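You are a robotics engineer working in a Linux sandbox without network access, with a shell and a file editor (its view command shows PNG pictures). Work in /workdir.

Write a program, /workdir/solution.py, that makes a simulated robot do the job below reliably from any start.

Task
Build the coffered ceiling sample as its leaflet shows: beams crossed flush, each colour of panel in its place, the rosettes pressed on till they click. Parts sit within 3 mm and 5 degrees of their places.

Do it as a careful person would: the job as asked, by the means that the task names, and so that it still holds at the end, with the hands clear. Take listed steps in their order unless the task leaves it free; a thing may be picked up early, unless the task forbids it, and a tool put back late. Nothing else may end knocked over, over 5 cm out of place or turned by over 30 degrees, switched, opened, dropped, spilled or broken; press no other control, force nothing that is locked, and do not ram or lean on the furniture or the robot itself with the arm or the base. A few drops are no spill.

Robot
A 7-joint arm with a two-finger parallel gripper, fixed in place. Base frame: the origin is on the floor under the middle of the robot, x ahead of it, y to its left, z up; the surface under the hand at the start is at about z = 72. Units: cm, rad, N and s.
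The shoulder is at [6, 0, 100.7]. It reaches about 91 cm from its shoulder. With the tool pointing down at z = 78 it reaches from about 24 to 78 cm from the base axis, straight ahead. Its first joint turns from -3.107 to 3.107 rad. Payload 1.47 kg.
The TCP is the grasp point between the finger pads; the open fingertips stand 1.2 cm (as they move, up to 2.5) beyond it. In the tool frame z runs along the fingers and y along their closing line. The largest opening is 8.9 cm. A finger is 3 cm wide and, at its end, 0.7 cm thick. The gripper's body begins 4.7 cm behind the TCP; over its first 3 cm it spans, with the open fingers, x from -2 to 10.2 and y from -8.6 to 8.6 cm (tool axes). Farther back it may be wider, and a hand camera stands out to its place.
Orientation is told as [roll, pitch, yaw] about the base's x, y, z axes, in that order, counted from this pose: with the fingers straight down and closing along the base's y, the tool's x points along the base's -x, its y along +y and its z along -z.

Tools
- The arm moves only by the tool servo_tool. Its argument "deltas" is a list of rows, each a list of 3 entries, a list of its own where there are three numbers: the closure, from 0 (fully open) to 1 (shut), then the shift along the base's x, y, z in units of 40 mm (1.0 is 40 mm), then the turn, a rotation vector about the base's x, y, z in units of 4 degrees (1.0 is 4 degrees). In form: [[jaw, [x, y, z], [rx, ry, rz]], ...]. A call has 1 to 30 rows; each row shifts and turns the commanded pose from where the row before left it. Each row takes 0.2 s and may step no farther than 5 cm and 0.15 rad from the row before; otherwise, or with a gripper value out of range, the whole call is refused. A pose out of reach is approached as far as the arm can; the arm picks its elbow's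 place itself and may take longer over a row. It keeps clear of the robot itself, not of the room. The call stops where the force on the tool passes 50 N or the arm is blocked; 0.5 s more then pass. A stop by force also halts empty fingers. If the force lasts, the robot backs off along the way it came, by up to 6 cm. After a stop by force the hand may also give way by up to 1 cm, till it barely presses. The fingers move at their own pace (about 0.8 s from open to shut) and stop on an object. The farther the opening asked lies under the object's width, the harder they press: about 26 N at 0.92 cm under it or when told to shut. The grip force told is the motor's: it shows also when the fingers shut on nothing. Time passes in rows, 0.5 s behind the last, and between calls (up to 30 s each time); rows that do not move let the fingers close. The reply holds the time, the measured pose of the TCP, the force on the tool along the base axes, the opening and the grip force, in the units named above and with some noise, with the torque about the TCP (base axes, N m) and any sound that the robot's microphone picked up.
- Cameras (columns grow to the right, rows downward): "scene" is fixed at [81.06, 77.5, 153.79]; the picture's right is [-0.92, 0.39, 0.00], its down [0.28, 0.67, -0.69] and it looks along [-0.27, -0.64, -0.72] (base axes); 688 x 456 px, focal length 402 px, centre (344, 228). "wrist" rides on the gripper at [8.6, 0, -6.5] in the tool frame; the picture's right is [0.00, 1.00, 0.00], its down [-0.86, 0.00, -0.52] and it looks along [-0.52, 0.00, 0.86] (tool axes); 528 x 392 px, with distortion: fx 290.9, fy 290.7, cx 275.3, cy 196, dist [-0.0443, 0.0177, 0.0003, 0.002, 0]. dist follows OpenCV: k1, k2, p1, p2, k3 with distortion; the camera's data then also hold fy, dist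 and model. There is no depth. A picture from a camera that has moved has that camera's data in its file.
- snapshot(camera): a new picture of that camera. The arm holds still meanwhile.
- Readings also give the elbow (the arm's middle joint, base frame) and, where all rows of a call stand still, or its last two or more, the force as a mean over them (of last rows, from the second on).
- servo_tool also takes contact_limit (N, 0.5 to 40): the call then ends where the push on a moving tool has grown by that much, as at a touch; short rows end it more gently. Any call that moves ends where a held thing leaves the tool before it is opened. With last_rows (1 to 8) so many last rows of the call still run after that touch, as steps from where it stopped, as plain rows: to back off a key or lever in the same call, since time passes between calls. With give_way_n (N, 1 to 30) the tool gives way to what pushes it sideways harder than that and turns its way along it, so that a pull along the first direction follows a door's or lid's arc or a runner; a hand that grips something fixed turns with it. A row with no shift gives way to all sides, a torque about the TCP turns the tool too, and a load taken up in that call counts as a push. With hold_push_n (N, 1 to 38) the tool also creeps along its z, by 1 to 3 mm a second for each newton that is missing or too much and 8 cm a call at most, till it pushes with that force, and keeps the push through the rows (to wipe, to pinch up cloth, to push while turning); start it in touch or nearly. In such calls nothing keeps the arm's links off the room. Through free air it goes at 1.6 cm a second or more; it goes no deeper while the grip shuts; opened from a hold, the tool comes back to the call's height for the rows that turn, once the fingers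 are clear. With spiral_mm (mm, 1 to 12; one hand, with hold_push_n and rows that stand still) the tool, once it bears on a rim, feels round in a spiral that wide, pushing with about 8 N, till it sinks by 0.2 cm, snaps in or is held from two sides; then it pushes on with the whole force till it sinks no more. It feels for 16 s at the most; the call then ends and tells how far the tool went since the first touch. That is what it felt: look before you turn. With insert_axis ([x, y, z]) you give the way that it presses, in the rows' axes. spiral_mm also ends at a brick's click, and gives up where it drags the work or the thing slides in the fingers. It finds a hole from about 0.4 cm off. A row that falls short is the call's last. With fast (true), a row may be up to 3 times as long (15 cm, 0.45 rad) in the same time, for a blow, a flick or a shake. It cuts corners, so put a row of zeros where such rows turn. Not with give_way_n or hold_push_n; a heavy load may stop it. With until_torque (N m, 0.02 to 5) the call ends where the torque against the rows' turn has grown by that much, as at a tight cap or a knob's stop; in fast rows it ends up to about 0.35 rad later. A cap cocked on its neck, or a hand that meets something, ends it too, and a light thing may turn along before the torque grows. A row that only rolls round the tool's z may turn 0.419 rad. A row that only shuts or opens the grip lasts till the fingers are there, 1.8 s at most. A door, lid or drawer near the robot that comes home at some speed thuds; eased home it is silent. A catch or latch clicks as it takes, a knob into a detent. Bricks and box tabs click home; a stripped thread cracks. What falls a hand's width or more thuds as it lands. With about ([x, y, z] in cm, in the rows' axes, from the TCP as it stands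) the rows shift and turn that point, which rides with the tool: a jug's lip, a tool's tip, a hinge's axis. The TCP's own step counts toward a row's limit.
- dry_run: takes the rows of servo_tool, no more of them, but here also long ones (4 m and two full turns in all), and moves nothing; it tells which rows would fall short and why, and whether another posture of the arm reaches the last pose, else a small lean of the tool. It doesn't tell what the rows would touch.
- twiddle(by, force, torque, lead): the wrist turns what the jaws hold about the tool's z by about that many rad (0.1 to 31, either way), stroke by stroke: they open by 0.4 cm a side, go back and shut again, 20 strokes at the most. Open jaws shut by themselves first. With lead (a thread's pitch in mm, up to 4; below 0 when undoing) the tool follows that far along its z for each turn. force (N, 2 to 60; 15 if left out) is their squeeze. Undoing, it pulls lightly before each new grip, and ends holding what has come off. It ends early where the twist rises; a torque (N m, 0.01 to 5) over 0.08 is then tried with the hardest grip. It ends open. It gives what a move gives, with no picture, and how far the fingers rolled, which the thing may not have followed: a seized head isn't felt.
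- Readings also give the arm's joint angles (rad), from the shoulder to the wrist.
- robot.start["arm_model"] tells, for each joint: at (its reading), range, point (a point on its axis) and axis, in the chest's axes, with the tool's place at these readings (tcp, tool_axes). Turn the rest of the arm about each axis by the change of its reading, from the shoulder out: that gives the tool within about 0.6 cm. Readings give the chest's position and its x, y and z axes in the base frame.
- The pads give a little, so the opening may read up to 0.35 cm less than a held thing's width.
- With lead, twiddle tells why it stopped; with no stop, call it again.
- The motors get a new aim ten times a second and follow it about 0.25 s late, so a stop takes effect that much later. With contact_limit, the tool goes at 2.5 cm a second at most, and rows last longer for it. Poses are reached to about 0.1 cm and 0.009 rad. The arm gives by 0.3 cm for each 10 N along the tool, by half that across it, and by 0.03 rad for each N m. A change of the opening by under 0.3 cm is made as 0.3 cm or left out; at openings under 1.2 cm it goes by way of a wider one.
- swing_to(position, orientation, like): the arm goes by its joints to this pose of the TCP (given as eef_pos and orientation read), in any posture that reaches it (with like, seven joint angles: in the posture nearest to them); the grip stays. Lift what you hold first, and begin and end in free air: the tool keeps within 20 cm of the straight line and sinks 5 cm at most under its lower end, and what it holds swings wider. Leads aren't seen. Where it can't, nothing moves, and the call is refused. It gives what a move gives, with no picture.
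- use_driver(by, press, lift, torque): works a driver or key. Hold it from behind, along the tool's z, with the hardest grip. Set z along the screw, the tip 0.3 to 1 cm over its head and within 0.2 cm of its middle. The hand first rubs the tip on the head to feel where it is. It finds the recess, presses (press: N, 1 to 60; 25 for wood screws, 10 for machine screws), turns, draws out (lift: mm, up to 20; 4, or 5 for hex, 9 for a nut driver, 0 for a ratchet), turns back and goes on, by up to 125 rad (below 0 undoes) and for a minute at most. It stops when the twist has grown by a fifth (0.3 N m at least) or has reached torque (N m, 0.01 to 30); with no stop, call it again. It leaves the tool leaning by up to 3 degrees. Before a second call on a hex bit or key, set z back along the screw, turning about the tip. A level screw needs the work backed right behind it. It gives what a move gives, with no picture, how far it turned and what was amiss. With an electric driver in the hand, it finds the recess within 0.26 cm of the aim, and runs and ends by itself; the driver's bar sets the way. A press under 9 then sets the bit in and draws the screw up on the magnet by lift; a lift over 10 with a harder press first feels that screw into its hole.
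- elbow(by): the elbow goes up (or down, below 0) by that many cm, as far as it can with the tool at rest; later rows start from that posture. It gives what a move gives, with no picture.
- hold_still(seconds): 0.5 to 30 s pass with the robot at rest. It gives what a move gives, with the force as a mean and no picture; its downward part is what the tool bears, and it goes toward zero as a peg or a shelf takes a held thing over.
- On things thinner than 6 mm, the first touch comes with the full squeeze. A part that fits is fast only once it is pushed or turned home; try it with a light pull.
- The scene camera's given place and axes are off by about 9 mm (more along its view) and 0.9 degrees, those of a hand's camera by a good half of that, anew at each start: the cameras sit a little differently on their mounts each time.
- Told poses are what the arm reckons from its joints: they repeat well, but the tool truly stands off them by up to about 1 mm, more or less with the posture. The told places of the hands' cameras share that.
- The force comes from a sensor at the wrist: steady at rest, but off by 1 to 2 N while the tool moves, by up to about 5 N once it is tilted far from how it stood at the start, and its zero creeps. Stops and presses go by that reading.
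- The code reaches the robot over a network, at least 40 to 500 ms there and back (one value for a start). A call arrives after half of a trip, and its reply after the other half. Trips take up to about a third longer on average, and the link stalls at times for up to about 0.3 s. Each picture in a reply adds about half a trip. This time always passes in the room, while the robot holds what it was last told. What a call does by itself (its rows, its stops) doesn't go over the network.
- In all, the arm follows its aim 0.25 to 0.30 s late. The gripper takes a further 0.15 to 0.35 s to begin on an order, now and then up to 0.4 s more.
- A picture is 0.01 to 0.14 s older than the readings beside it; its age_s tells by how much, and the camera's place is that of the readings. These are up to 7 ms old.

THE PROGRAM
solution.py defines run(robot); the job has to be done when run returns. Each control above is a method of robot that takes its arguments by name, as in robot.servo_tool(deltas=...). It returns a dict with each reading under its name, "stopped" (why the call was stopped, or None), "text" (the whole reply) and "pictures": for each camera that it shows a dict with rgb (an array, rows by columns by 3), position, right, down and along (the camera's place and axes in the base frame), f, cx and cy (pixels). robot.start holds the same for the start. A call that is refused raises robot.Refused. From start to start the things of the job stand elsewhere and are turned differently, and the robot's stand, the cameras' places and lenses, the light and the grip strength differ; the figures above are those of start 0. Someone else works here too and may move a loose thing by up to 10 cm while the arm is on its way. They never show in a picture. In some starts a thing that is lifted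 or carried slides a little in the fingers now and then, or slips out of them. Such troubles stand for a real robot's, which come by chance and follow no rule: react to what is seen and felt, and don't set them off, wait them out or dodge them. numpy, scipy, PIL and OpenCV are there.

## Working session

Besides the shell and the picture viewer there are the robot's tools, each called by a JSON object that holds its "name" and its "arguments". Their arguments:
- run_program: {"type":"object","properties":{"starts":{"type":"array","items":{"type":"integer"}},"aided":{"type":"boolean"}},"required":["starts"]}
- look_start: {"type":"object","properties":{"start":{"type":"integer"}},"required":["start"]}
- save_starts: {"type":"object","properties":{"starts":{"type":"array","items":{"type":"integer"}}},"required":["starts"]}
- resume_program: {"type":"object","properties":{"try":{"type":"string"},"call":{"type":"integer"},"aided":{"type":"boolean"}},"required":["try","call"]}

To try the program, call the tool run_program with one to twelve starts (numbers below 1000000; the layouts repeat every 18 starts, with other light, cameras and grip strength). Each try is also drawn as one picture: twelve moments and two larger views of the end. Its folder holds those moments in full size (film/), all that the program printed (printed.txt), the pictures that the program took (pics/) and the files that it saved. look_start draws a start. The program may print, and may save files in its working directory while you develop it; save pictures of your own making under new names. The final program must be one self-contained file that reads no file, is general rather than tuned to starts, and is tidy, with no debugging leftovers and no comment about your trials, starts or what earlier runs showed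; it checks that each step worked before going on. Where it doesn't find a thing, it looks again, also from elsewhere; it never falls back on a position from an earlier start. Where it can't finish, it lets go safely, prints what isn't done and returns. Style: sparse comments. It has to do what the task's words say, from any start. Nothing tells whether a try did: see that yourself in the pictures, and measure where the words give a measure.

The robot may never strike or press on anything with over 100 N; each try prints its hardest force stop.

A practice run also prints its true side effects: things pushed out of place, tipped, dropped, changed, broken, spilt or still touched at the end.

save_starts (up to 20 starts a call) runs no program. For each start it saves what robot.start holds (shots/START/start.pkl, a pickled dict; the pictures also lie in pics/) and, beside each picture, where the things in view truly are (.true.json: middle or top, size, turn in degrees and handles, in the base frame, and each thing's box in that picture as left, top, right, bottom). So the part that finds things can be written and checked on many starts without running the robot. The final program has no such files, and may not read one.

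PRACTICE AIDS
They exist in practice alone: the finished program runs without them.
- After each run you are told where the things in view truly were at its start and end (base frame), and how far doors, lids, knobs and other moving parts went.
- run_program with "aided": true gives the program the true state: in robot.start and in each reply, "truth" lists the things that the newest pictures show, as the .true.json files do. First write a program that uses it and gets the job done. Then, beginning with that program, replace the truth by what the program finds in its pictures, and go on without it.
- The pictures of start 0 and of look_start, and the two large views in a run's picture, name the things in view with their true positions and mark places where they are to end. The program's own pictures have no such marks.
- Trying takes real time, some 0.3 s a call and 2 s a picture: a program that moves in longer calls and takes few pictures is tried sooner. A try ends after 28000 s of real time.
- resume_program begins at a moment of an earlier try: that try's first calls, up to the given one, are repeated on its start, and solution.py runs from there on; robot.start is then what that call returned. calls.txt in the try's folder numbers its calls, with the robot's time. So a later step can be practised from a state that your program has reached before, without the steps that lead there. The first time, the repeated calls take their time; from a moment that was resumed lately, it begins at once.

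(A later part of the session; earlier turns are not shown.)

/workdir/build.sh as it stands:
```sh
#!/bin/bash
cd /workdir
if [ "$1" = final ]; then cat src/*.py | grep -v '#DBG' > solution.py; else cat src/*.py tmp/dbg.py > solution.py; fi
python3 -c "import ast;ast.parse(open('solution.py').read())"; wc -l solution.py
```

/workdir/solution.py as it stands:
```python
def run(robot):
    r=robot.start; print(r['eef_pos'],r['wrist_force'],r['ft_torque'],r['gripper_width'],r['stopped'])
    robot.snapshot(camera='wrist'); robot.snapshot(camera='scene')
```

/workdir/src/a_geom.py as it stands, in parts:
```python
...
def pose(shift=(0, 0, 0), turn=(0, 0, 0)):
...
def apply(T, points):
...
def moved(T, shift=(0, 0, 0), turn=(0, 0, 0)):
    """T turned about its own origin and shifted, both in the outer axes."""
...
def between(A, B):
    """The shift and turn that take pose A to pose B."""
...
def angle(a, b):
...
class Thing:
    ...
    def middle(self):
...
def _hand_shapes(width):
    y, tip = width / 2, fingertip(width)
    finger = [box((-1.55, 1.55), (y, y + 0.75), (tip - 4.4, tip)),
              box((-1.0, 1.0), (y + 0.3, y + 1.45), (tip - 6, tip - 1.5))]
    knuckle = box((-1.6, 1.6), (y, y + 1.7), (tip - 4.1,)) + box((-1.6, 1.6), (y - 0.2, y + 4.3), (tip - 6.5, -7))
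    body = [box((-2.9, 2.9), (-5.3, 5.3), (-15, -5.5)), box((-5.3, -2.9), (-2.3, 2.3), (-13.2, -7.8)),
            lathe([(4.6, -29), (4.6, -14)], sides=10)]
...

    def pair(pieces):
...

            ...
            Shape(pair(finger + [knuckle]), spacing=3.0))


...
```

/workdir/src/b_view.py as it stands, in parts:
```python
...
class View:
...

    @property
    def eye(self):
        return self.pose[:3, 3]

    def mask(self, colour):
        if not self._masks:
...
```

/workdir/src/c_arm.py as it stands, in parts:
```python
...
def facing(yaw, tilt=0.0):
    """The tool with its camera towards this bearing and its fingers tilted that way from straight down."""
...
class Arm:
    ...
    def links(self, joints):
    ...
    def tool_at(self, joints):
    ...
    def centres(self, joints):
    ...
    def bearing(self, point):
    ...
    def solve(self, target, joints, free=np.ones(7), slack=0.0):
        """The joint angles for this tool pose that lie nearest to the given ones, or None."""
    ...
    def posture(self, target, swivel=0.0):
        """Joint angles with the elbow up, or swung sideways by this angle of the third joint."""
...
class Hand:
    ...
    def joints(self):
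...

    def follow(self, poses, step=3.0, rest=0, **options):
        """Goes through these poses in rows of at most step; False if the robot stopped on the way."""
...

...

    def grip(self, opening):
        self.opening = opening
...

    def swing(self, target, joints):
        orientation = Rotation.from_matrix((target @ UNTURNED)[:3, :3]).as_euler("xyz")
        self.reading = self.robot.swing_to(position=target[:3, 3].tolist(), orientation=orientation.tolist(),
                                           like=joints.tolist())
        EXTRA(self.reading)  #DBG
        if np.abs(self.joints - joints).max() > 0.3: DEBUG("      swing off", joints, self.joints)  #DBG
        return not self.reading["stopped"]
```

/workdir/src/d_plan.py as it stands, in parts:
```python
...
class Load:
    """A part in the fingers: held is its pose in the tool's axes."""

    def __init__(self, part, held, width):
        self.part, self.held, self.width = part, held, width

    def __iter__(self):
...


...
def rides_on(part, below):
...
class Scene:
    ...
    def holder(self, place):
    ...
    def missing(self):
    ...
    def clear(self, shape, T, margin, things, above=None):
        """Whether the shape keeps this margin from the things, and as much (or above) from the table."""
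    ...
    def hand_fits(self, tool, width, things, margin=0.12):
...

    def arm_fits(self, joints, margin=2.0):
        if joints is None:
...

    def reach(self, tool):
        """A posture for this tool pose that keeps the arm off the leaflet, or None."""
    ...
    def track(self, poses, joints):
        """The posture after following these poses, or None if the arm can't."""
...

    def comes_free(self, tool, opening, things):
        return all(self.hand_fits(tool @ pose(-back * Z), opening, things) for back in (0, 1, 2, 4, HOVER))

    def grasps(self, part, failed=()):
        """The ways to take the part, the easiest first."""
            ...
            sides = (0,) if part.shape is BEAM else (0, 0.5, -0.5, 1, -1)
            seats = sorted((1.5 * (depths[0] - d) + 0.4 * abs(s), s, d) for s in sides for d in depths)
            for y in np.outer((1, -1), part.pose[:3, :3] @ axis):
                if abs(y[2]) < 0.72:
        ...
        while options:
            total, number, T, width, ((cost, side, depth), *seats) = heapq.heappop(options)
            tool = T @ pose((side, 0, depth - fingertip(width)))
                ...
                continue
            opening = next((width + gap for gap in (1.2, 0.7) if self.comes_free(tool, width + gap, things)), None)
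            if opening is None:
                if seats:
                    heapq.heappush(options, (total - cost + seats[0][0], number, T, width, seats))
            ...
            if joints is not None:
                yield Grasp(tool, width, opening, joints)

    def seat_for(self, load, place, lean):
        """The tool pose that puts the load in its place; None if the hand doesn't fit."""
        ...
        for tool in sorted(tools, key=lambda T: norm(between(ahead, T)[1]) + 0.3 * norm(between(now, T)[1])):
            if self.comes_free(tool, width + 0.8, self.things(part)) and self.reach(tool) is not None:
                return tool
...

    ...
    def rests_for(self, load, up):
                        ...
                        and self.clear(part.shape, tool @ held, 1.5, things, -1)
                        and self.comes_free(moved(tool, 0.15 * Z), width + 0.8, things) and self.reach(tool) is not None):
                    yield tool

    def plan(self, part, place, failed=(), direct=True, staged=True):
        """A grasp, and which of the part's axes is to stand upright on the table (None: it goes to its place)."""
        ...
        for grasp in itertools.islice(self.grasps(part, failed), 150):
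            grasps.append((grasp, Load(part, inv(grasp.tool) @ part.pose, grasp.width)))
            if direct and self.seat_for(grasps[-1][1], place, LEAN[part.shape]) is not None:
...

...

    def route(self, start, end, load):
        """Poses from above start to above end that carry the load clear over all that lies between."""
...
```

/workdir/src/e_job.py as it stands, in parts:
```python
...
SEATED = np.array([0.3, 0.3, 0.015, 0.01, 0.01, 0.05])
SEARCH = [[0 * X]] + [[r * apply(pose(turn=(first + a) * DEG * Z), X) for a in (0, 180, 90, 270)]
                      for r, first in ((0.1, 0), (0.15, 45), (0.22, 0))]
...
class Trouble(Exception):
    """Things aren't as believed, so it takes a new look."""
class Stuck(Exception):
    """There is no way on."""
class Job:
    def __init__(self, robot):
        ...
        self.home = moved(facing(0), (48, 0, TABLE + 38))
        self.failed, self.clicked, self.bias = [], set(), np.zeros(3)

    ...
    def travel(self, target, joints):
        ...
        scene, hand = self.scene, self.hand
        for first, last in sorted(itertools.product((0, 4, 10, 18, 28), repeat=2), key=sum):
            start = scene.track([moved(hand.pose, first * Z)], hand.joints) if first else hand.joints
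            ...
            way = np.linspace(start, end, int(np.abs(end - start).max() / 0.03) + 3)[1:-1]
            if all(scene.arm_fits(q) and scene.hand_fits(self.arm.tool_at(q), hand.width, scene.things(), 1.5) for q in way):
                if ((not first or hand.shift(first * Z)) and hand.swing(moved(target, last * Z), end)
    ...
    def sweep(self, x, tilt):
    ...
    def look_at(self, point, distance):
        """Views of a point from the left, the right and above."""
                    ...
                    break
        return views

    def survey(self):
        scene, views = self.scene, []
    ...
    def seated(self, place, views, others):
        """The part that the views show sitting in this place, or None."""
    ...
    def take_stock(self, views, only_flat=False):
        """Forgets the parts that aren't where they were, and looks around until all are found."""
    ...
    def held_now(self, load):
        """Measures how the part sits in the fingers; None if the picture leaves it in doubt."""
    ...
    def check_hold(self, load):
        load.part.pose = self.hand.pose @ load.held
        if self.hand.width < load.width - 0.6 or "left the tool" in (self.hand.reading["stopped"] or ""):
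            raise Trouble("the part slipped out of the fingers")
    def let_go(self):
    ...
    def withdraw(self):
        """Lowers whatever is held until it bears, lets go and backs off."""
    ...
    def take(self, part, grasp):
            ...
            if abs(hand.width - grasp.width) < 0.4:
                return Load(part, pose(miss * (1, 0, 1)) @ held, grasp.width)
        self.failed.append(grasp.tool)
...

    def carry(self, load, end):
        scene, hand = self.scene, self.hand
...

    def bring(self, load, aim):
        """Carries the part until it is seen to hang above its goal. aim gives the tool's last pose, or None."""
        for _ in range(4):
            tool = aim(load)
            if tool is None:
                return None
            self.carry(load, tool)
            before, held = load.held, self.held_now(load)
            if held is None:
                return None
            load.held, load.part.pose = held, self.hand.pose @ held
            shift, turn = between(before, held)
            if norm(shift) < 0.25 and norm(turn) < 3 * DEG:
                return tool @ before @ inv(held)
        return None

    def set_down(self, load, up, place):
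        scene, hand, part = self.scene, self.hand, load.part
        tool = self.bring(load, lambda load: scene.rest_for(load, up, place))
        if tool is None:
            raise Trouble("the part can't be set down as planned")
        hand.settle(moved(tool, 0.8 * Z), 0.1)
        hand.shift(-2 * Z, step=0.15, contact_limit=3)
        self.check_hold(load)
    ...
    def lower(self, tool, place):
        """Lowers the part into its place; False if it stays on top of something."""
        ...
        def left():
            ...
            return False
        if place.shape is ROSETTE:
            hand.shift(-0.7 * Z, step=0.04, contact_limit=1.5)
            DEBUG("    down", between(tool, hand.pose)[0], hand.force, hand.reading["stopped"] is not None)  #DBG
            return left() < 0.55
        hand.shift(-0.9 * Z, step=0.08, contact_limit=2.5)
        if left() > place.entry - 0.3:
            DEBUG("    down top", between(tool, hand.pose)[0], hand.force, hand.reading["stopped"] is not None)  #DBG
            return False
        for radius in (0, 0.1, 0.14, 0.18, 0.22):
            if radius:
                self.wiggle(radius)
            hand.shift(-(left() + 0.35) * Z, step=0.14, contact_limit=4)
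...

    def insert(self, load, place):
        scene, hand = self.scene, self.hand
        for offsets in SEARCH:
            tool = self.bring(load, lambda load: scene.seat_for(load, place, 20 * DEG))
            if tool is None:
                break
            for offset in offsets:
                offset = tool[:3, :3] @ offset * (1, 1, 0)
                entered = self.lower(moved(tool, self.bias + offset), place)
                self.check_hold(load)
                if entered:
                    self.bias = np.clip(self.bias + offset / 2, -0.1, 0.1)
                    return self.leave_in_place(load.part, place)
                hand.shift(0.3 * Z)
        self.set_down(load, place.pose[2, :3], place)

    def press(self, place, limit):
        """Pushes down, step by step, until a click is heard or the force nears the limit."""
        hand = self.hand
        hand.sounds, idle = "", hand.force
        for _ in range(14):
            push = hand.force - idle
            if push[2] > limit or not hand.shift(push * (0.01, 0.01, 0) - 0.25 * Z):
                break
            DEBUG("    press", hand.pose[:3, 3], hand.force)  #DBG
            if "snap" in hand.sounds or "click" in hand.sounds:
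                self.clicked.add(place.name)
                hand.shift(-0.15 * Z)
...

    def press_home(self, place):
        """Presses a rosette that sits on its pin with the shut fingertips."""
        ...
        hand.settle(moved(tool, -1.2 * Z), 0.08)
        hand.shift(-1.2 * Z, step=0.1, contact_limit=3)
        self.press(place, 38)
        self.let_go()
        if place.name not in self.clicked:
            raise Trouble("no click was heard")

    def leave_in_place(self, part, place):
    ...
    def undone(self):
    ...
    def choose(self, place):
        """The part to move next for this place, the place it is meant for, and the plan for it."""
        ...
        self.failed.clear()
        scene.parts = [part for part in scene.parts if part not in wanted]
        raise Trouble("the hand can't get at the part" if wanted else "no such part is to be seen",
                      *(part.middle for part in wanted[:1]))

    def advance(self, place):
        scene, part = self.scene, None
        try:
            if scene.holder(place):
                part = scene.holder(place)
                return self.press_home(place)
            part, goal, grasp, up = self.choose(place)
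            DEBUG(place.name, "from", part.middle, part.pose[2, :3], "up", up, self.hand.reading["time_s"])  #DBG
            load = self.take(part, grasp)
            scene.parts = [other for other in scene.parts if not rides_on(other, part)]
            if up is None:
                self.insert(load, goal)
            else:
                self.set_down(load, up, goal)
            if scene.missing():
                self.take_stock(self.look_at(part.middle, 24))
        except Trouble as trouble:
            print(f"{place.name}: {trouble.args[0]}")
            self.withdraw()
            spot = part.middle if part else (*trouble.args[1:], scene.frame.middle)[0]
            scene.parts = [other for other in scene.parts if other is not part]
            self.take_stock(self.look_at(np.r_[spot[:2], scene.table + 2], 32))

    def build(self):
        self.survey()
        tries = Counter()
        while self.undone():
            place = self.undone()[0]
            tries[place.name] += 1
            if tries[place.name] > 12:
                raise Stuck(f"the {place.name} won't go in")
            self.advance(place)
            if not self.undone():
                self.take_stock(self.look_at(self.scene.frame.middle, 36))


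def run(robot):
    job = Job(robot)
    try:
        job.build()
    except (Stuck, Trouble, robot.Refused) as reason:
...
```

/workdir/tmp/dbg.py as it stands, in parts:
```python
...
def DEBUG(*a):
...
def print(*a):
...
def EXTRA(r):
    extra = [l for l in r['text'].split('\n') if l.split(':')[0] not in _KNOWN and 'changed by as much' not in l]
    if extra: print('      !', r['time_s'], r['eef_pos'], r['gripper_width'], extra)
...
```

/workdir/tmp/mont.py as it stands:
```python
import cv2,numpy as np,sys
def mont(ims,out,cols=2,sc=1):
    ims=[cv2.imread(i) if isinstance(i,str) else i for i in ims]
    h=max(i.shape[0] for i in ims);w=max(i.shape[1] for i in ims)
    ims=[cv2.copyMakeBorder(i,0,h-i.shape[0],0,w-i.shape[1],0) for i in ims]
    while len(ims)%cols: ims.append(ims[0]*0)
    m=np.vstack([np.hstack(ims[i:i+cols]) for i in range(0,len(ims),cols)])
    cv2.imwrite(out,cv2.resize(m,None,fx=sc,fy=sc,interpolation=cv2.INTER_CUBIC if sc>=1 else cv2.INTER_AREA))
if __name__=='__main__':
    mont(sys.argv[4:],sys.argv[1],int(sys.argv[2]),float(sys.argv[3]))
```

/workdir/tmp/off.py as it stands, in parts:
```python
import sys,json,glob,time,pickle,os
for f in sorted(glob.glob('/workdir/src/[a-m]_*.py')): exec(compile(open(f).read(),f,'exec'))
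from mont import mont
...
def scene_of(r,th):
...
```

View /workdir/tmp/a.png

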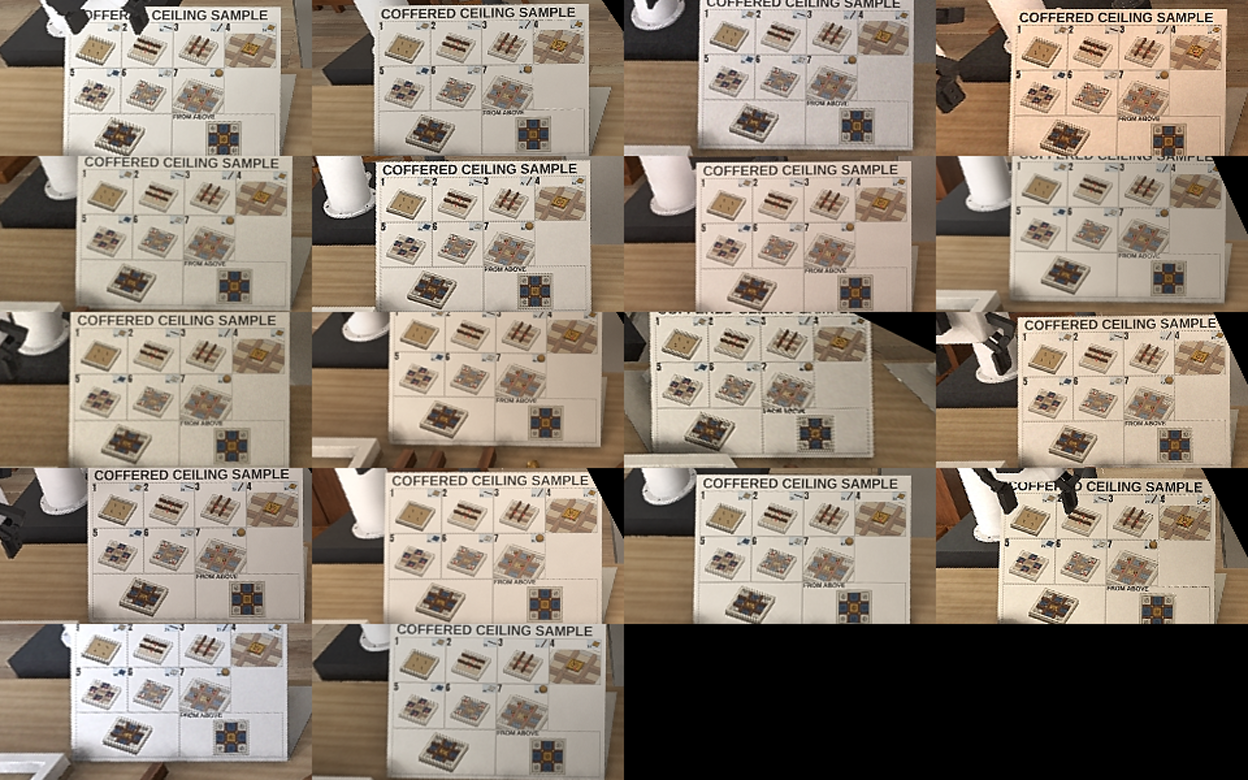

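```bash
cd /workdir && cp -r src tmp/src_v1 && python3 - <<'E'
def sub(f,a,b,n=1):
    s=open(f).read(); assert s.count(a)>=1,(f,a); assert n!=1 or s.count(a)==1,(f,a,s.count(a)); open(f,'w').write(s.replace(a,b))
def cut(f,a,b,new):
    s=open(f).read(); i=s.index(a); j=s.index(b,i); open(f,'w').write(s[:i]+new+s[j:])
A,B,C,D,E=['src/'+x+'.py' for x in('a_geom','b_view','c_arm','d_plan','e_job')]
sub(A,"""              box((-1.0, 1.0), (y + 0.3, y + 1.45), (tip - 6, tip - 1.5))]""",
"""              box((-1.0, 1.0), (y + 0.3, y + 1.45), (tip - 6, tip - 1.5))
              + box((-1.0, 1.0), (y + 0.3, y + 1.05), (tip - 0.5,))]""")
sub(C,"""    def grip(self, opening):""",'''    def feel(self, push):
        """Feels for an opening below, in a spiral under a light push; False if the tool found none."""
        self.follow([], rest=2, hold_push_n=push, spiral_mm=4, insert_axis=[0, 0, -1])
        return "sank" in (self.reading["stopped"] or "")

    def grip(self, opening):''')
sub(C,"""        self.reading = self.robot.swing_to(position=target[:3, 3].tolist(), orientation=orientation.tolist(),
                                           like=joints.tolist())
""","""        try:
            self.reading = self.robot.swing_to(position=target[:3, 3].tolist(), orientation=orientation.tolist(),
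                                               like=joints.tolist())
        except self.robot.Refused:
            DEBUG("      swing refused", joints, self.joints)  #DBG
            return False
""")
sub(C,"""    def follow(self, poses""",'''    @property
    def clicked(self):
        return "snap" in self.sounds or "click" in self.sounds

    def follow(self, poses''')
# planning
sub(D,'''    """A part in the fingers: held is its pose in the tool's axes."""

    def __init__(self, part, held, width):
        self.part, self.held, self.width = part, held, width
''','''    """A part in the fingers: held is its pose in the tool's axes, joints the posture of the arm that holds it."""

    def __init__(self, part, held, width, joints):
        self.part, self.held, self.width, self.joints = part, held, width, joints
''')
sub(D,"""            seats = sorted((1.5 * (depths[0] - d) + 0.4 * abs(s), s, d) for s in sides for d in depths)
""","""            seats = sorted((1.5 * (depths[0] - depth) + 0.4 * abs(side) + tight, side, depth, room)
                           for side in sides for depth in depths for room, tight in ((1.7, 0), (1.2, 1), (0.7, 4)))
""")
sub(D,"((cost, side, depth), *seats)","((cost, side, depth, room), *seats)")
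sub(D,"""            opening = next((width + gap for gap in (1.2, 0.7) if self.comes_free(tool, width + gap, things)), None)
            if opening is None:
""","""            if not self.comes_free(tool, width + room, things):
""")
sub(D,"yield Grasp(tool, width, opening, joints)","yield Grasp(tool, width, width + max(room - 0.5, 0.7), joints)")
sub(D,"""            if self.comes_free(tool, width + 0.8, self.things(part)) and self.reach(tool) is not None:""",
"""            if self.comes_free(tool, width + 0.8, self.things(part)) and self.route(load, tool):""")
sub(D,"""                        and self.comes_free(moved(tool, 0.15 * Z), width + 0.8, things) and self.reach(tool) is not None):""",
"""                        and self.comes_free(moved(tool, 0.15 * Z), width + 0.8, things) and self.route(load, tool)):""")
sub(D,"Load(part, inv(grasp.tool) @ part.pose, grasp.width)","Load(part, inv(grasp.tool) @ part.pose, grasp.width, grasp.joints)")
s=open(D).read(); i=s.index("    def route(self"); open(D,'w').write(s[:i]+'''    def route(self, load, end):
        """Poses that carry the load clear over all things until the tool is above end; none if the arm can't."""
        part, held, width = load
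        shift, turn = between(part.pose, end @ held)
        count = int(max(norm(shift) / 2.5, norm(turn) / 0.1)) + 2
        line = [moved(part.pose, t * shift, t * turn) @ inv(held) for t in np.linspace(0, 1, count)]
        if self.track([moved(T, 3 * Z) for T in line[::2]] + [end], load.joints) is None:
            return []
        things, heights = self.things(part), []
        for T in line:
            free = (R for R in (moved(T, lift * Z) for lift in np.arange(-8, 30, 0.5))
                    if self.clear(part.shape, R @ held, 1.5, things) and self.hand_fits(R, width, things, 1.0))
            heights.append(next(free, moved(T, 30 * Z))[2, 3])
        for k in (0, -1):
            heights[k] = max(heights[k], line[k][2, 3])
        apart = np.abs(np.subtract.outer(range(count), range(count)))
        heights = (np.array(heights) - 1.2 * np.maximum(apart - 1, 0)).max(1)
        way = [moved(T, (height - T[2, 3]) * Z) for T, height in zip(line, heights)]
        return way if self.track(way + [end], load.joints) is not None else []
''')
# job
cut(E,"SEARCH = ","SLID = ","OFFSETS = [0 * X, 0.12 * X, -0.12 * X, 0.12 * Y, -0.12 * Y]\n")
sub(E,"self.failed, self.clicked, self.bias = [], set(), np.zeros(3)","self.failed, self.pressed = [], set()")
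sub(E,"@ held, grasp.width)","@ held, grasp.width, hand.joints)")
cut(E,"    def carry(self","    def set_down",'''    def bring(self, load, aim):
        """Carries the part until it is seen to hang above its goal. aim gives the tool's last pose, or None."""
        hand = self.hand
        for _ in range(4):
            self.check_hold(load)
            tool = aim(load)
            if tool is None:
                return None
            way = self.scene.route(load, tool)
            arrived = hand.follow(way[:1], step=1.5) and hand.follow(way[1:], rest=1)
            self.check_hold(load)
            if not arrived:
                raise Trouble("the hand was stopped on its way")
            before, held = load.held, self.held_now(load)
            if held is None:
                return None
            load.held = held
            shift, turn = between(before, held)
            if norm(shift) < 0.25 and norm(turn) < 3 * DEG:
                return tool @ before @ inv(held)
        return None

''')
sub(E,"""        load.part.pose = self.hand.pose @ load.held
        if self.hand.width""","""        load.part.pose, load.joints = self.hand.pose @ load.held, self.hand.joints
        if self.hand.width""")
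cut(E,"        if place.shape is ROSETTE:\n            hand.shift(-0.7","        for radius in (0,",'''        if place.shape is ROSETTE:
            found = hand.feel(4)
            DEBUG("    down", between(tool, hand.pose)[0], hand.force, found)  #DBG
            return hand.clicked or (found and left() < 0.5)
        hand.shift(-0.9 * Z, step=0.08, contact_limit=2.5)
        if left() > place.entry - 0.3:
            hand.feel(2.5)
            DEBUG("    down felt", between(tool, hand.pose)[0], hand.force, hand.reading["stopped"] is not None)  #DBG
        if left() > place.entry - 0.4:
            return False
''')
cut(E,"    def insert(self","    def press_home",'''    def insert(self, load, place):
        for offset in OFFSETS:
            tool = self.bring(load, lambda load: self.scene.seat_for(load, place, 20 * DEG))
            if tool is None:
                break
            self.hand.sounds = ""
            entered = self.lower(moved(tool, offset), place)
            self.check_hold(load)
            if entered:
                return self.leave_in_place(load.part, place)
        self.set_down(load, place.pose[2, :3], place)

    def press(self, place, limit):
        """Pushes down, step by step, until a click is heard or the force passes the limit."""
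        hand, idle = self.hand, self.hand.force
        for _ in range(14):
            push = hand.force - idle
            if hand.clicked or push[2] > limit or not hand.shift(push * (0.01, 0.01, 0) - 0.25 * Z):
                break
            DEBUG("    press", hand.pose[:3, 3], hand.force)  #DBG
        if hand.clicked:
            self.pressed.add(place.name)
            hand.shift(-0.2 * Z)
            DEBUG("    press", hand.pose[:3, 3], hand.force)  #DBG
        hand.shift((hand.force - idle)[2] / 30 * Z)

''')
sub(E,"""        hand.shift(-1.2 * Z, step=0.1, contact_limit=3)
        self.press(place, 38)
        self.let_go()
        if place.name not in self.clicked:
            raise Trouble("no click was heard")
""","""        hand.sounds = ""
        hand.shift(-1.2 * Z, step=0.1, contact_limit=3)
        self.press(place, 38)
        self.let_go()
        if not hand.clicked:
            print(f"{place.name}: no click was heard under the full push")
            self.pressed.add(place.name)
""")
sub(E,"self.clicked","self.pressed",2)
s=open(E).read(); i=s.index("    def advance(self"); open(E,'w').write(s[:i]+'''    def advance(self, place):
        """Takes one step towards filling this place."""
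        scene = self.scene
        self.concern = scene.holder(place)
        if self.concern:
            return self.press_home(place)
        part, goal, grasp, up = self.choose(place)
        self.concern = part
        DEBUG(place.name, "from", part.middle, part.pose[2, :3], "up", up, self.hand.reading["time_s"])  #DBG
        load = self.take(part, grasp)
        scene.parts = [other for other in scene.parts if not rides_on(other, part)]
        if up is None:
            self.insert(load, goal)
        else:
            self.set_down(load, up, goal)
        if scene.missing():
            self.take_stock(self.look_at(part.middle, 24))

    def recover(self):
        """Frees the hand and looks anew where the trouble was."""
        scene = self.scene
        self.withdraw()
        scene.parts = [part for part in scene.parts if part is not self.concern]
        self.take_stock(self.look_at(np.r_[(self.concern or scene.frame).middle[:2], scene.table + 2], 32))

    def inspect(self):
        """Looks over the whole sample and forgets any part that doesn't sit in its place."""
        scene, self.concern = self.scene, None
        views = self.look_at(scene.frame.middle, 32)
        for place in scene.places:
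            part = scene.holder(place)
            if place.shape is not ROSETTE and not self.seated(place, views, scene.things(part)):
                scene.parts.remove(part)
        self.take_stock(views)

    def build(self):
        self.survey()
        tries, troubled = Counter(), False
        while self.undone() or troubled:
            name = self.undone()[0].name if self.undone() else "last look"
            tries[name] += 1
            if tries[name] > 24:
                raise Stuck(f"the {name} keeps failing")
            try:
                if troubled:
                    self.recover()
                else:
                    self.advance(self.undone()[0])
                if not self.undone():
                    self.inspect()
                troubled = False
            except Trouble as trouble:
                print(f"{name}: {trouble}")
                troubled = True


def run(robot):
    job = Job(robot)
    try:
        job.build()
        print("The ceiling sample is built.")
    except (Stuck, Trouble, robot.Refused) as reason:
        job.withdraw()
        print(f"Giving up, as {reason}. Not done:", ", ".join(place.name for place in job.undone()) or "the sample")
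''')
sub(E,"self.failed, self.pressed = [], set()","self.failed, self.pressed, self.concern = [], set(), None")
sub(E,'''        scene.parts = [part for part in scene.parts if part not in wanted]
        raise Trouble("the hand can't get at the part" if wanted else "no such part is to be seen",
                      *(part.middle for part in wanted[:1]))
''','''        scene.parts = [part for part in scene.parts if part not in wanted]
        self.concern = wanted[0] if wanted else None
        raise Trouble("the hand can't get at the part" if wanted else "no such part is to be seen")
''')
sub(E,'''                    break
        return views
''','''                    break
        return views or self.sweep(*SWEEPS[0])
''')
E
cat > tmp/ed.py <<'E'
def sub(f,a,b,n=1):
    s=open(f).read(); assert s.count(a)>=1,(f,a); assert n!=1 or s.count(a)==1,(f,a,s.count(a)); open(f,'w').write(s.replace(a,b))
def cut(f,a,b,new):
    s=open(f).read(); i=s.index(a); j=s.index(b,i) if b else len(s); open(f,'w').write(s[:i]+new+s[j:])
A,B,C,D,E=['/workdir/src/'+x+'.py' for x in('a_geom','b_view','c_arm','d_plan','e_job')]
E
sed -i "s/and 'changed by as much' not in l\]/and 'changed by as much' not in l and 'it sank and bears' not in l and 'since the first touch' not in l]/" tmp/dbg.py
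./build.sh
cat > tmp/t16.py <<'E'
# plan every part of every saved first-stock scene, with timing
from off import *
for run in sorted(glob.glob('../runs/01[01]_*')):
    out=[]
    for r in load(os.path.basename(run)):
        if r['tag']!='take': continue
        th=[Thing(globals()[k],c,T) for k,c,T in r['things']]; p=th[r['part']]; sc=scene_of(r,th)
        if p.shape is PANEL and norm(p.middle[:2])<78: continue
        pl=next(x for x in sc.places if not sc.holder(x))
        t=time.time(); g,up=sc.plan(p,pl)
        out.append('%s%s:%.0fs'%({BEAM:'B',PANEL:'P',ROSETTE:'R'}[p.shape],'NONE' if g is None else '%d%s'%(round(angle(g.tool[:3,2],-Z)/DEG),'' if up is None else 'r')+('x%.0f'%(inv(p.pose)@g.tool)[0,3] if p.shape is BEAM else ''),time.time()-t))
    print(run[-7:],*out)
E
cd tmp; python3 t16.py
```

```text
1478 solution.py
_start0 B0x0:0s B0x-0:0s B0x-0:0s B0x-0:0s P15r:1s R10r:0s R0:0s R0:0s R0:0s R0:0s R0:0s R35r:1s R0:0s R0:0s R0:0s
_start1 B0x-0:0s B0x-8:0s B0x0:0s B0x0:0s B0x0:0s P15r:0s R40r:2s R40r:2s R0:0s R20r:0s R0:0s R0:0s R0:0s R0:0s R5r:0s
_start2 B0x0:0s B0x0:0s B0x0:0s B5x0:0s P15r:0s R15r:0s R0:0s R0:0s R0:0s R5r:0s R0:0s R35r:1s R0:0s R0:0s
_start4 B0x0:0s B0x0:0s B0x0:0s B0x0:0s P25r:1s R0:0s R5r:0s R0:0s R20r:0s R0:0s R0:0s
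_start3 B0x0:0s B0x0:0s B0x0:0s B0x0:0s B5x-0:0s R20r:1s R0:0s R0:0s R40r:2s R0:0s R0:0s
_start5 B0x-0:0s B0x0:0s B0x0:0s B0x0:0s P20r:1s R0:0s R0:0s R0:0s R45r:2s R45r:2s R45r:2s R45r:2s R45r:2s RNONE:2s
_start6 B0x-0:0s B0x0:0s B0x-0:0s B0x-0:0s P20r:1s R40r:2s R0:0s R0:0s R25r:1s R0:0s R0:0s R0:0s
_start7 B0x-0:0s B0x0:0s B0x-0:0s B0x0:0s P5:0s P10:0s R0:0s R10r:0s R0:0s R0:0s R0:0s R0:0s R5r:0s
_start8 B0x-0:0s B0x0:0s B0x-0:0s B0x0:0s P15r:0s R0:0s R0:0s R15r:0s R0:0s R30r:1s R0:0s
_start9 B0x-0:0s B0x8:0s B0x-8:0s B0x-8:0s B0x-0:0s B0x0:0s P10:0s R5r:0s R0:0s R20r:0s R0:0s R0:0s R0:0s R0:0s
```

```bash
cd /workdir/tmp && cat > t17.py <<'E'
from off import *
P=[]
for f in glob.glob('../shots/*/pics/000_*.true.json'):
    d=json.load(open(f)); d=d if isinstance(d,list) else d.get('things',d)
    for t in d:
        m=t.get('middle')
        if m: P.append((round(norm(np.array(m[:2])-(6,0)),1),t['name'],m[:2],f.split('/')[2]))
print(sorted(set((a,b,tuple(c),d) for a,b,c,d in P))[-10:])
r=[r for r in load('011_start5') if r['tag']=='take' and r['time']>929][0]
th=[Thing(globals()[k],c,T) for k,c,T in r['things']]; p=th[r['part']]; sc=scene_of(r,th); pl=sc.places[-1]
for y in (58,54,50,46):
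    out=[]
    for x in (50,60,68,72,76,80,84):
        p.pose=pose((x,y,72)); t=time.time(); g0=next(sc.grasps(p),None); g,up=sc.plan(p,pl)
        out.append('%s/%s(%.0fs)'%(*['--' if k is None else round(angle(k.tool[:3,2],-Z)/DEG) for k in(g0,g)],time.time()-t))
    print(y,*out)
E
python3 t17.py
```

```text
[]
58 5/5(0s) 25/25(1s) --/--(4s) --/--(4s) --/--(4s) --/--(4s) --/--(4s)
54 0/0(0s) 15/15(1s) 45/45(3s) --/--(4s) --/--(4s) --/--(3s) --/--(3s)
50 0/0(0s) 10/10(0s) 30/30(1s) 40/40(2s) --/--(3s) --/--(3s) --/--(3s)
46 0/0(0s) 0/0(0s) 15/15(1s) 30/30(1s) 40/40(2s) --/--(3s) --/--(3s)
```

```bash
cd /workdir/tmp && head -c 500 ../shots/5/pics/000_scene.true.json; echo; cat > t18.py <<'E'
from off import *
r=[r for r in load('011_start5') if r['tag']=='take' and r['time']>929][0]
th=[Thing(globals()[k],c,T) for k,c,T in r['things']]; p=th[r['part']]; sc=scene_of(r,th); pl=sc.places[-1]
p.pose=pose((76,51,72)); b=sc.arm.bearing(p.middle)
for tilt in (25,35,45,55,65):
  for yaw in (0,20,40):
    T=moved(facing(b+yaw*DEG,tilt*DEG),p.middle+.6*Z)@pose(-2.2*Z); out=[]
    for sw in (0,.6,1.0,1.4,-.6,-1.2):
        q=sc.arm.posture(T,sw)
        if q is None: out.append('none'); continue
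        c=sc.arm.centres(q); out.append('t%.0f/l%.0f'%((c[:,2]-77-sc.arm.radii).min(),(LEAFLET_SKIN.query(apply(inv(sc.leaflet.pose),c))[0]-sc.arm.radii).min()))
    print(tilt,yaw,round(norm(apply(T,-24.7*Z)-sc.arm.shoulder),1),sc.hand_fits(T,3.6,[]),*out)
E
python3 t18.py
```

```text
{"time_s": 0.0, "things": [{"name": "ceiling beam", "centre": [61.2, 24.6, 73.5], "size": [25.4, 2.0, 3.0], "yaw": -179.0, "tilt": 0, "foot_top_z": [72.0, 75.0], "box": [334, 252, 412, 333]}, {"name": "ceiling beam", "centre": [59.9, 29.7, 73.5], "size": [25.4, 2.0, 3.0], "yaw": -179.0, "tilt": 0, "foot_top_z": [72.0, 75.0], "box": [357, 259, 433, 343]}, {"name": "ceiling beam", "centre": [66.6, 35.3, 73.5], "size": [25.4, 2.0, 3.0], "yaw": 173.0, "tilt": 180, "foot_top_z": [72.0, 75.0], "box": 
25 0 75.3 True none none none none none none
25 20 76.1 True none none none none none none
25 40 78.3 True none none none none none none
35 0 71.4 True none none none none none none
35 20 72.5 True none none none none none none
35 40 75.6 True none none none none none none
45 0 68.1 False t5/l-3 t5/l-1 t6/l-0 t4/l-2 t4/l-4 t4/l-2
45 20 69.5 False none none none none none none
45 40 73.5 False none none none none none none
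55 0 65.7 False t1/l-3 t2/l-2 t3/l-0 t-1/l-3 t-1/l-4 t-1/l-2
55 20 67.4 False t0/l-1 t-1/l3 none none t1/l-5 t1/l-3
55 40 72.1 False none none none none none none
65 0 64.2 False t-4/l-5 t-2/l-4 none t-4/l-4 t-6/l-4 t-3/l-4
65 20 66.2 False t1/l-1 none none t-6/l4 t0/l-4 t-1/l-3
65 40 71.5 False none none none none none none
```

```bash
cd /workdir/tmp && cat > t19.py <<'E'
from off import *
for s in range(18):
    P={}
    for f in glob.glob(f'../shots/{s}/pics/000_*.true.json'):
        for t in json.load(open(f))['things']:
            if 'centre' in t: P[tuple(t['centre'][:2])]=t['name']
    far=sorted((round(float(norm(np.array(k)-(6,0))),1),k,n[:3]) for k,n in P.items())
    print(s,len(P),far[-2:])
E
python3 t19.py; ls; cat t2.py | head -40
```

```text
0 0 []
1 0 []
2 16 [(77.8, (73.5, 38.7), 'ros'), (81.8, (71.7, 48.7), 'ros')]
3 16 [(78.2, (68.4, 47.2), 'ros'), (83.6, (74.7, 47.7), 'ros')]
4 0 []
5 16 [(78.5, (73.3, -40.4), 'cof'), (83.7, (72.5, 50.9), 'ros')]
6 16 [(79.6, (75.6, -38.7), 'cof'), (83.9, (76.3, 45.8), 'ros')]
7 0 []
8 0 []
9 16 [(75.6, (69.9, -40.4), 'cof'), (78.3, (68.2, 47.6), 'ros')]
10 16 [(77.9, (68.4, 46.6), 'ros'), (79.1, (74.5, 39.5), 'ros')]
11 0 []
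12 0 []
13 16 [(78.2, (75.0, -36.9), 'cof'), (79.9, (68.3, 50.0), 'ros')]
14 16 [(79.0, (69.0, 47.7), 'ros'), (81.1, (75.2, 42.2), 'ros')]
15 16 [(77.4, (68.3, 45.9), 'ros'), (80.9, (77.8, -37.3), 'cof')]
16 0 []
17 0 []
a.png
b.png
ba.npy
ba.py
c1.py
cal.pkl
core.py
dbg.py
ed.py
geo.py
head.py
leaf.png
log.sh
m2.py
m3.py
m4.py
m5.py
mont.py
off.py
parts.pkl
scene0.png
scene1.png
scene2.png
src_v1
t1.py
t10.py
t11.py
t12.py
t13.py
t14.py
t15.py
t16.py
t17.py
t18.py
t19.py
t2.py
t3.py
t4.py
t5.py
t6.py
t7.py
t8.py
t9.py
wrist0.png
wrist1.png
wrist2.png
z.py
from off import *
import off
cal=pickle.load(open('cal.pkl','rb')); allp={}
for s,(M,cast,F,L) in cal.items():
    log=[]; off.DEBUG=lambda *a: log.append(float(a[-1]))
    vs=[mk(pic(f),M,cast) for f in sorted(glob.glob(f'../runs/006_start{s}/pics/*wrist.png'))[1:]]
    known=[Thing(FRAME,'white',F),Thing(BOARD,'wood',F),Thing(LEAFLET,'white',L)]; rng=np.random.default_rng(0); t0=time.time()
    for sh,c,n in[(BEAM,'brown',4),(PANEL,'gold',1),(PANEL,'blue',4),(PANEL,'white',4),(ROSETTE,'gold',4)]:
        known+=find_parts(sh,c,n,vs[:5],known,F[2,3]-2,True,rng)
    print(s,len(known)-3,log,[int(k.pose[2,2].round()) for k in known if k.shape is BEAM],round(time.time()-t0))
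    allp[s]=[({BEAM:'B',PANEL:'P',ROSETTE:'R'}[k.shape],k.colour,k.pose) for k in known[3:]]
pickle.dump(allp,open('parts.pkl','wb'))
```

```bash
cd /workdir/tmp && cat > t20.py <<'E'
from off import *
for s,L in pickle.load(open('parts.pkl','rb')).items(): print(s,max((round(float(norm(T[:2,3]-(6,0))),1),k,T[:2,3].round(1).tolist()) for k,c,T in L),end='; ')
print()
r=[r for r in load('011_start5') if r['tag']=='take' and r['time']>929][0]
th=[Thing(globals()[k],c,T) for k,c,T in r['things']]; p=th[r['part']]; sc=scene_of(r,th); arm=sc.arm
print([(q,round(norm(apply(arm.links(np.array([0,0,0,q,0,0,0]))[4],arm.points[5])-arm.shoulder),1)) for q in(0.1,.2,.3,.4,.5,.6,.7)], arm.range[[1,3,5]])
for xy in((73,51),(76,51),(68,58),(81,46)):
  p.pose=pose((*xy,72)); b=sc.arm.bearing(p.middle)
  for tilt in (25,30,35,40,45):
    T=moved(facing(b,tilt*DEG),p.middle+.6*Z)@pose(-2.2*Z); out=[]
    for sw in (0,.6,1.0):
        j=np.array([arm.bearing(apply(T, -24.7 * Z)), 0.5, 0, 1.6, 0, 1.0, 0]); j[6] = np.clip(-between(arm.tool_at(j), T)[1][2], -2.8, 2.8); j[2]=sw
        q=arm.solve(T,j,np.array([1, 1, 0.1, 1, 1, 1, 1]),slack=.6)
        if q is None: out.append('none'); continue
        c=sc.arm.centres(q); out.append('q%.2f t%.0f/l%.1f'%(q[3],(c[:,2]-77-sc.arm.radii).min(),(LEAFLET_SKIN.query(apply(inv(sc.leaflet.pose),c))[0]-sc.arm.radii).min()))
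    print(xy,tilt,round(norm(apply(T,-24.7*Z)-sc.arm.shoulder),1),*out,sep=' | ')
E
python3 t20.py
```

```text
0 (81.5, 'R', [69.2, 51.4]); 1 (83.9, 'R', [77.9, 43.2]); 3 (83.7, 'R', [74.7, 47.8]); 4 (80.5, 'P', [76.6, -38.6]); 7 (75.0, 'P', [79.2, -16.3]); 8 (81.2, 'R', [70.0, 50.0]); 10 (79.0, 'R', [74.4, 39.4]); 11 (78.4, 'R', [64.7, 51.9]); 12 (80.7, 'R', [73.4, 44.3]); 15 (80.9, 'P', [77.8, -37.4]); 16 (82.7, 'R', [73.7, 47.5]); 17 (82.5, 'R', [74.8, 45.6]); 
[(0.1, np.float64(64.2)), (0.2, np.float64(64.6)), (0.3, np.float64(64.8)), (0.4, np.float64(64.9)), (0.5, np.float64(64.8)), (0.6, np.float64(64.6)), (0.7, np.float64(64.2))] [[-2.025  2.059]
 [-0.052  3.159]
 [-1.658  3.107]]
(73, 51) | 25 | 72.9 | none | none | none
(73, 51) | 30 | 70.9 | q0.57 t11/l-3.9 | q0.53 t11/l-2.4 | q0.49 t11/l-2.0
(73, 51) | 35 | 69.0 | q0.85 t9/l-0.7 | q0.80 t9/l0.7 | q0.77 t9/l1.5
(73, 51) | 40 | 67.2 | q0.98 t7/l0.4 | q0.92 t8/l1.8 | q0.88 t8/l2.9
(73, 51) | 45 | 65.7 | none | q0.98 t6/l1.6 | q0.93 t6/l3.3
(76, 51) | 25 | 75.3 | none | none | none
(76, 51) | 30 | 73.3 | none | none | none
(76, 51) | 35 | 71.4 | none | none | none
(76, 51) | 40 | 69.6 | q0.61 t7/l-4.1 | q0.55 t7/l-2.7 | q0.50 t7/l-2.2
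(76, 51) | 45 | 68.1 | q0.78 t5/l-3.1 | q0.72 t5/l-1.2 | q0.67 t6/l-0.1
(68, 58) | 25 | 73.6 | none | none | none
(68, 58) | 30 | 71.6 | none | none | none
(68, 58) | 35 | 69.7 | q0.74 t9/l-2.2 | q0.69 t9/l-1.9 | q0.66 t9/l-1.6
(68, 58) | 40 | 67.9 | q0.90 t7/l-0.7 | q0.84 t8/l-0.4 | q0.80 t8/l-0.1
(68, 58) | 45 | 66.4 | none | q0.92 t6/l-0.2 | q0.87 t6/l0.3
(81, 46) | 25 | 76.7 | none | none | none
(81, 46) | 30 | 74.6 | none | none | none
(81, 46) | 35 | 72.7 | none | none | none
(81, 46) | 40 | 71.0 | none | none | none
(81, 46) | 45 | 69.5 | none | none | none
```

```bash
cd /workdir/tmp && python3 - <<'E_'
from ed import *
cut(D,"    def arm_fits(self","    def comes_free",'''    def arm_gap(self, joints):
        """How far the arm's links keep from the leaflet and from what lies on the table."""
        centres = self.arm.centres(joints)
        gaps = centres[:, 2] - self.table - 5
        if self.leaflet is not None:
            gaps = np.minimum(gaps, LEAFLET_SKIN.query(apply(inv(self.leaflet.pose), centres))[0])
        return (gaps - self.arm.radii).min()

    def reach(self, tool, gap=3.0):
        """A posture for this tool pose in which the arm keeps the gap, or None."""
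        postures = (self.arm.posture(tool, swivel) for swivel in (0, 0.6, -0.6, 1.1, -1.1))
        return next((joints for joints in postures if joints is not None and self.arm_gap(joints) > gap), None)

    def track(self, poses, joints):
        """The posture after following these poses, or None if the arm can't."""
        gap = min(2.0, self.arm_gap(joints) - 0.3)
        for T in poses:
            joints = self.arm.solve(T, joints, slack=0.08)
            if joints is None or self.arm_gap(joints) < gap:
                return None
        return joints

''')
cut(D,"            if not self.comes_free(tool, width + room","    def seat_for",'''            free = self.comes_free(tool, width + room, things)
            joints = self.reach(tool, min(3.0, 2.5 * room)) if free else None
            joints = None if joints is None else self.track([tool @ pose(-HOVER * Z)], joints)
            if joints is not None:
                yield Grasp(tool, width, width + max(room - 0.5, 0.7), joints)
                continue
            seats = [seat for seat in seats if not free or (seat[1:3] == (side, depth) and seat[3] < 1)]
            if seats:
                heapq.heappush(options, (total - cost + seats[0][0], number, T, width, seats))

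''')
sub(E,"""        for first, last in sorted(itertools""","""        gap = min(2.0, scene.arm_gap(hand.joints) - 0.3, scene.arm_gap(joints) - 0.3)
        for first, last in sorted(itertools""")
sub(E,"""            if all(scene.arm_fits(q) and scene.hand_fits(self.arm.tool_at(q), hand.width, scene.things(), 1.5) for q in way):""",
"""            if all(scene.arm_gap(q) > gap and scene.hand_fits(self.arm.tool_at(q), hand.width, scene.things(), 1.5)
                   for q in way):""")
E_
sed -i '2,8d' t17.py; python3 t17.py; python3 t16.py | cut -c1-400; cd ..; ./build.sh
```

```text
58 5/5(1s) 25/25(2s) --/--(6s) --/--(6s) --/--(6s) --/--(5s) --/--(5s)
54 0/0(0s) 15/15(1s) 40/40(3s) 50/50(5s) --/--(6s) --/--(5s) --/--(5s)
50 0/0(0s) 10/10(1s) 25/25(1s) 35/35(2s) 50/50(6s) --/--(6s) --/--(5s)
46 0/0(0s) 0/0(0s) 15/15(1s) 25/25(1s) 40/40(3s) --/--(6s) --/--(6s)
_start0 B0x0:0s B0x-0:0s B0x-0:0s B0x-0:0s P15r:1s R10r:0s R0:0s R0:0s R0:0s R0:0s R0:0s R30r:1s R0:0s R0:0s R0:0s
_start1 B0x-0:0s B0x-8:0s B0x0:0s B0x0:0s B0x0:0s P15r:0s R35r:2s R35r:1s R0:0s R20r:1s R0:0s R0:0s R0:0s R0:0s R5r:0s
_start2 B0x0:0s B0x0:0s B0x0:0s B0x-0:0s P15r:0s R15r:1s R0:0s R0:0s R0:0s R5r:0s R0:0s R30r:1s R0:0s R0:0s
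_start4 B0x0:0s B0x0:0s B0x0:0s B0x0:0s P25r:1s R0:0s R5r:0s R0:0s R15r:1s R0:0s R0:0s
_start3 B0x0:0s B0x0:0s B0x0:0s B0x0:0s B5x-0:0s R20r:1s R0:0s R0:0s R35r:2s R0:0s R0:0s
_start5 B0x-0:0s B0x0:0s B0x0:0s B0x0:0s P20r:1s R0:0s R0:0s R0:0s R45r:5s R40r:4s R40r:3s R45r:3s R45r:4s R45r:4s
_start6 B0x-0:0s B0x0:0s B0x-0:0s B0x-0:0s P20r:1s R35r:2s R0:0s R0:0s R25r:1s R0:0s R0:0s R0:0s
_start7 B0x-0:0s B0x0:0s B0x-0:0s B0x0:0s P5:0s P10:0s R0:0s R10r:0s R0:0s R0:0s R0:0s R0:0s R5r:0s
_start8 B0x-0:0s B0x0:0s B0x-0:0s B0x0:0s P15r:1s R0:0s R0:0s R15r:1s R0:0s R30r:1s R0:0s
_start9 B0x-0:0s B0x8:0s B0x-8:0s B0x-8:0s B0x-0:0s B0x0:0s P10:0s R5r:0s R0:0s R15r:1s R0:0s R0:0s R0:0s R0:0s
1477 solution.py
```

{"name": "run_program", "arguments": {"starts": [23,10,11,12,13,14]}}

```text
start 23: the program ran to its end; ended at 790 s after 467 calls; force stops 0; side effects: none; picture: runs/022_start23/film.png
truly, at the start (base frame, cm): ceiling beam middle [61.2, 24.6, 73.5], turned -179.0 degrees; ceiling beam middle [59.9, 29.7, 73.5], turned -179.0 degrees; ceiling beam middle [66.6, 35.3, 73.5], turned 173.0 degrees; ceiling beam middle [56.3, 41.8, 73.5], turned -178.0 degrees; coffer panel middle [73.4, -16.8, 73.8], turned 77.0 degrees; coffer panel middle [70.9, -27.5, 73.8], turned 98.0 degrees; coffer panel middle [73.3, -40.4, 73.8], turned 122.0 degrees; coffer panel middle [60.8, -16.6, 73.8], turned 80.0 degrees; coffer panel middle [59.7, -26.3, 73.8], turned 97.0 degrees; coffer panel middle [57.4, -37.4, 73.8], turned 77.0 degrees; coffer panel middle [43.4, -17.1, 73.8], turned 76.0 degrees; coffer panel middle [44.2, -27.0, 73.8], turned 93.0 degrees; coffer panel middle [39.3, -36.8, 73.8], turned 113.0 degrees; rosette middle [72.5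, 50.9, 72.8], turned 98.0 degrees; rosette middle [53.3, 51.7, 72.8], turned 69.0 degrees; rosette middle [50.4, 34.4, 72.8], turned 53.0 degrees
truly, at the end (base frame, cm): 
The ceiling sample is built.

start 10: the program ran to its end; ended at 842 s after 539 calls; force stops 0; side effects: none; picture: runs/022_start10/film.png
truly, at the start (base frame, cm): ceiling beam middle [66.3, 26.1, 73.5], turned 178.0 degrees; ceiling beam middle [56.8, 31.7, 73.5], turned -180.0 degrees; ceiling beam middle [58.0, 35.6, 73.5], turned -180.0 degrees; ceiling beam middle [57.7, 41.7, 73.5], turned -177.0 degrees; coffer panel middle [75.7, -16.0, 73.8], turned 102.0 degrees; coffer panel middle [67.2, -26.3, 73.8], turned 97.0 degrees; coffer panel middle [67.8, -36.5, 73.8], turned 84.0 degrees; coffer panel middle [59.8, -15.9, 73.8], turned 83.0 degrees; coffer panel middle [56.7, -24.9, 73.8], turned 89.0 degrees; coffer panel middle [57.2, -38.7, 73.8], turned 91.0 degrees; coffer panel middle [37.1, -4.7, 73.8], turned 95.0 degrees; coffer panel middle [42.0, -27.0, 73.8], turned 109.0 degrees; coffer panel middle [45.7, -40.8, 73.8], turned 107.0 degrees; rosette middle [68.4, 46.6, 72.8], turned 98.0 degrees; rosette middle [74.5, 39.5, 72.8], turned 78.0 degrees; rosette middle [62.2, 51.0, 72.8], turned 115.0 degrees
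truly, at the end (base frame, cm): 
white panel (-9, +9): the part slipped out of the fingers
white panel (+9, -9): the part slipped out of the fingers
The ceiling sample is built.

start 11: the program ran to its end; ended at 767 s after 469 calls; force stops 0; side effects: none; picture: runs/022_start11/film.png
truly, at the start (base frame, cm): 
truly, at the end (base frame, cm): 
The ceiling sample is built.

start 12: the program ran to its end; ended at 907 s after 513 calls; force stops 0; side effects: none; picture: runs/022_start12/film.png
truly, at the start (base frame, cm): 
truly, at the end (base frame, cm): ceiling beam middle [62.6, 5.0, 75.5], turned -90.0 degrees; ceiling beam middle [53.4, 5.0, 75.5], turned -90.0 degrees; ceiling beam middle [58.0, 0.4, 75.5], turned -180.0 degrees; ceiling beam middle [58.0, 9.6, 75.5], turned -180.0 degrees; coffer panel middle [58.1, 5.1, 75.8], turned 90.0 degrees; coffer panel middle [67.2, -4.1, 75.8], turned 90.0 degrees; coffer panel middle [58.0, -4.2, 75.8], turned 90.0 degrees; coffer panel middle [67.2, 14.3, 75.8], turned 90.0 degrees; coffer panel middle [58.0, 14.2, 75.8], turned -180.0 degrees; coffer panel middle [48.8, 5.1, 75.8], turned 90.0 degrees; coffer panel middle [48.7, 14.2, 75.8], turned -180.0 degrees; coffer panel middle [67.3, 5.1, 75.8], turned 90.0 degrees; coffer panel middle [48.9, -4.2, 75.8], turned 180.0 degrees; rosette middle [62.6, 9.6, 77.8], turned 75.0 degrees; rosette middle [53.4, 0.4, 77.8], turned 19.0 degrees; rosette middle [62.6, 0.4, 77.8], turned 77.0 degrees
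blue panel (+9, +0): the fingers didn't get hold of the part
The ceiling sample is built.

start 13: the program ran to its end; ended at 814 s after 506 calls; force stops 0; side effects: none; picture: runs/022_start13/film.png
truly, at the start (base frame, cm): ceiling beam middle [58.7, 24.7, 73.5], turned 173.0 degrees; ceiling beam middle [58.4, 31.1, 73.5], turned 178.0 degrees; ceiling beam middle [61.1, 35.8, 73.5], turned 177.0 degrees; ceiling beam middle [59.2, 41.0, 73.5], turned -178.0 degrees; coffer panel middle [68.3, -17.1, 73.8], turned 94.0 degrees; coffer panel middle [70.7, -27.6, 73.8], turned 93.0 degrees; coffer panel middle [75.0, -36.9, 73.8], turned 89.0 degrees; coffer panel middle [56.6, -15.2, 73.8], turned 90.0 degrees; coffer panel middle [61.3, -27.1, 73.8], turned 78.0 degrees; coffer panel middle [65.1, -39.1, 73.8], turned 112.0 degrees; coffer panel middle [47.6, -17.3, 73.8], turned 93.0 degrees; coffer panel middle [50.1, -27.2, 73.8], turned 81.0 degrees; coffer panel middle [51.9, -41.0, 73.8], turned 108.0 degrees; rosette middle [59.5, 52.1, 72.8], turned 123.0 degrees; rosette middle [68.3, 50.0, 72.8], turned 89.0 degrees; rosette middle [54.3, 48.1, 72.8], turned 84.0 degrees
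truly, at the end (base frame, cm): 
rosette (+5, -5): the fingers didn't get hold of the part
The ceiling sample is built.

start 14: the program ran to its end; ended at 931 s after 473 calls; force stops 0; side effects: none; picture: runs/022_start14/film.png
truly, at the start (base frame, cm): ceiling beam middle [58.5, 25.9, 73.5], turned 178.0 degrees; ceiling beam middle [60.1, 31.2, 73.5], turned 178.0 degrees; ceiling beam middle [56.0, 36.4, 73.5], turned -177.0 degrees; ceiling beam middle [55.6, 41.5, 73.5], turned 178.0 degrees; coffer panel middle [73.8, -16.8, 73.8], turned 91.0 degrees; coffer panel middle [71.1, -26.8, 73.8], turned 101.0 degrees; coffer panel middle [68.4, -37.4, 73.8], turned 106.0 degrees; coffer panel middle [61.1, -16.6, 73.8], turned 75.0 degrees; coffer panel middle [57.6, -27.6, 73.8], turned 85.0 degrees; coffer panel middle [58.4, -41.2, 73.8], turned 92.0 degrees; coffer panel middle [36.6, -9.3, 73.8], turned 86.0 degrees; coffer panel middle [40.6, -23.3, 73.8], turned 63.0 degrees; coffer panel middle [43.0, -37.0, 73.8], turned 80.0 degrees; rosette middle [75.2, 42.2, 72.8], turned 84.0 degrees; rosette middle [69.0, 47.7, 72.8], turned 117.0 degrees; rosette middle [57.8, 46.8, 72.8], turned 73.0 degrees
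truly, at the end (base frame, cm): 
The ceiling sample is built.
```

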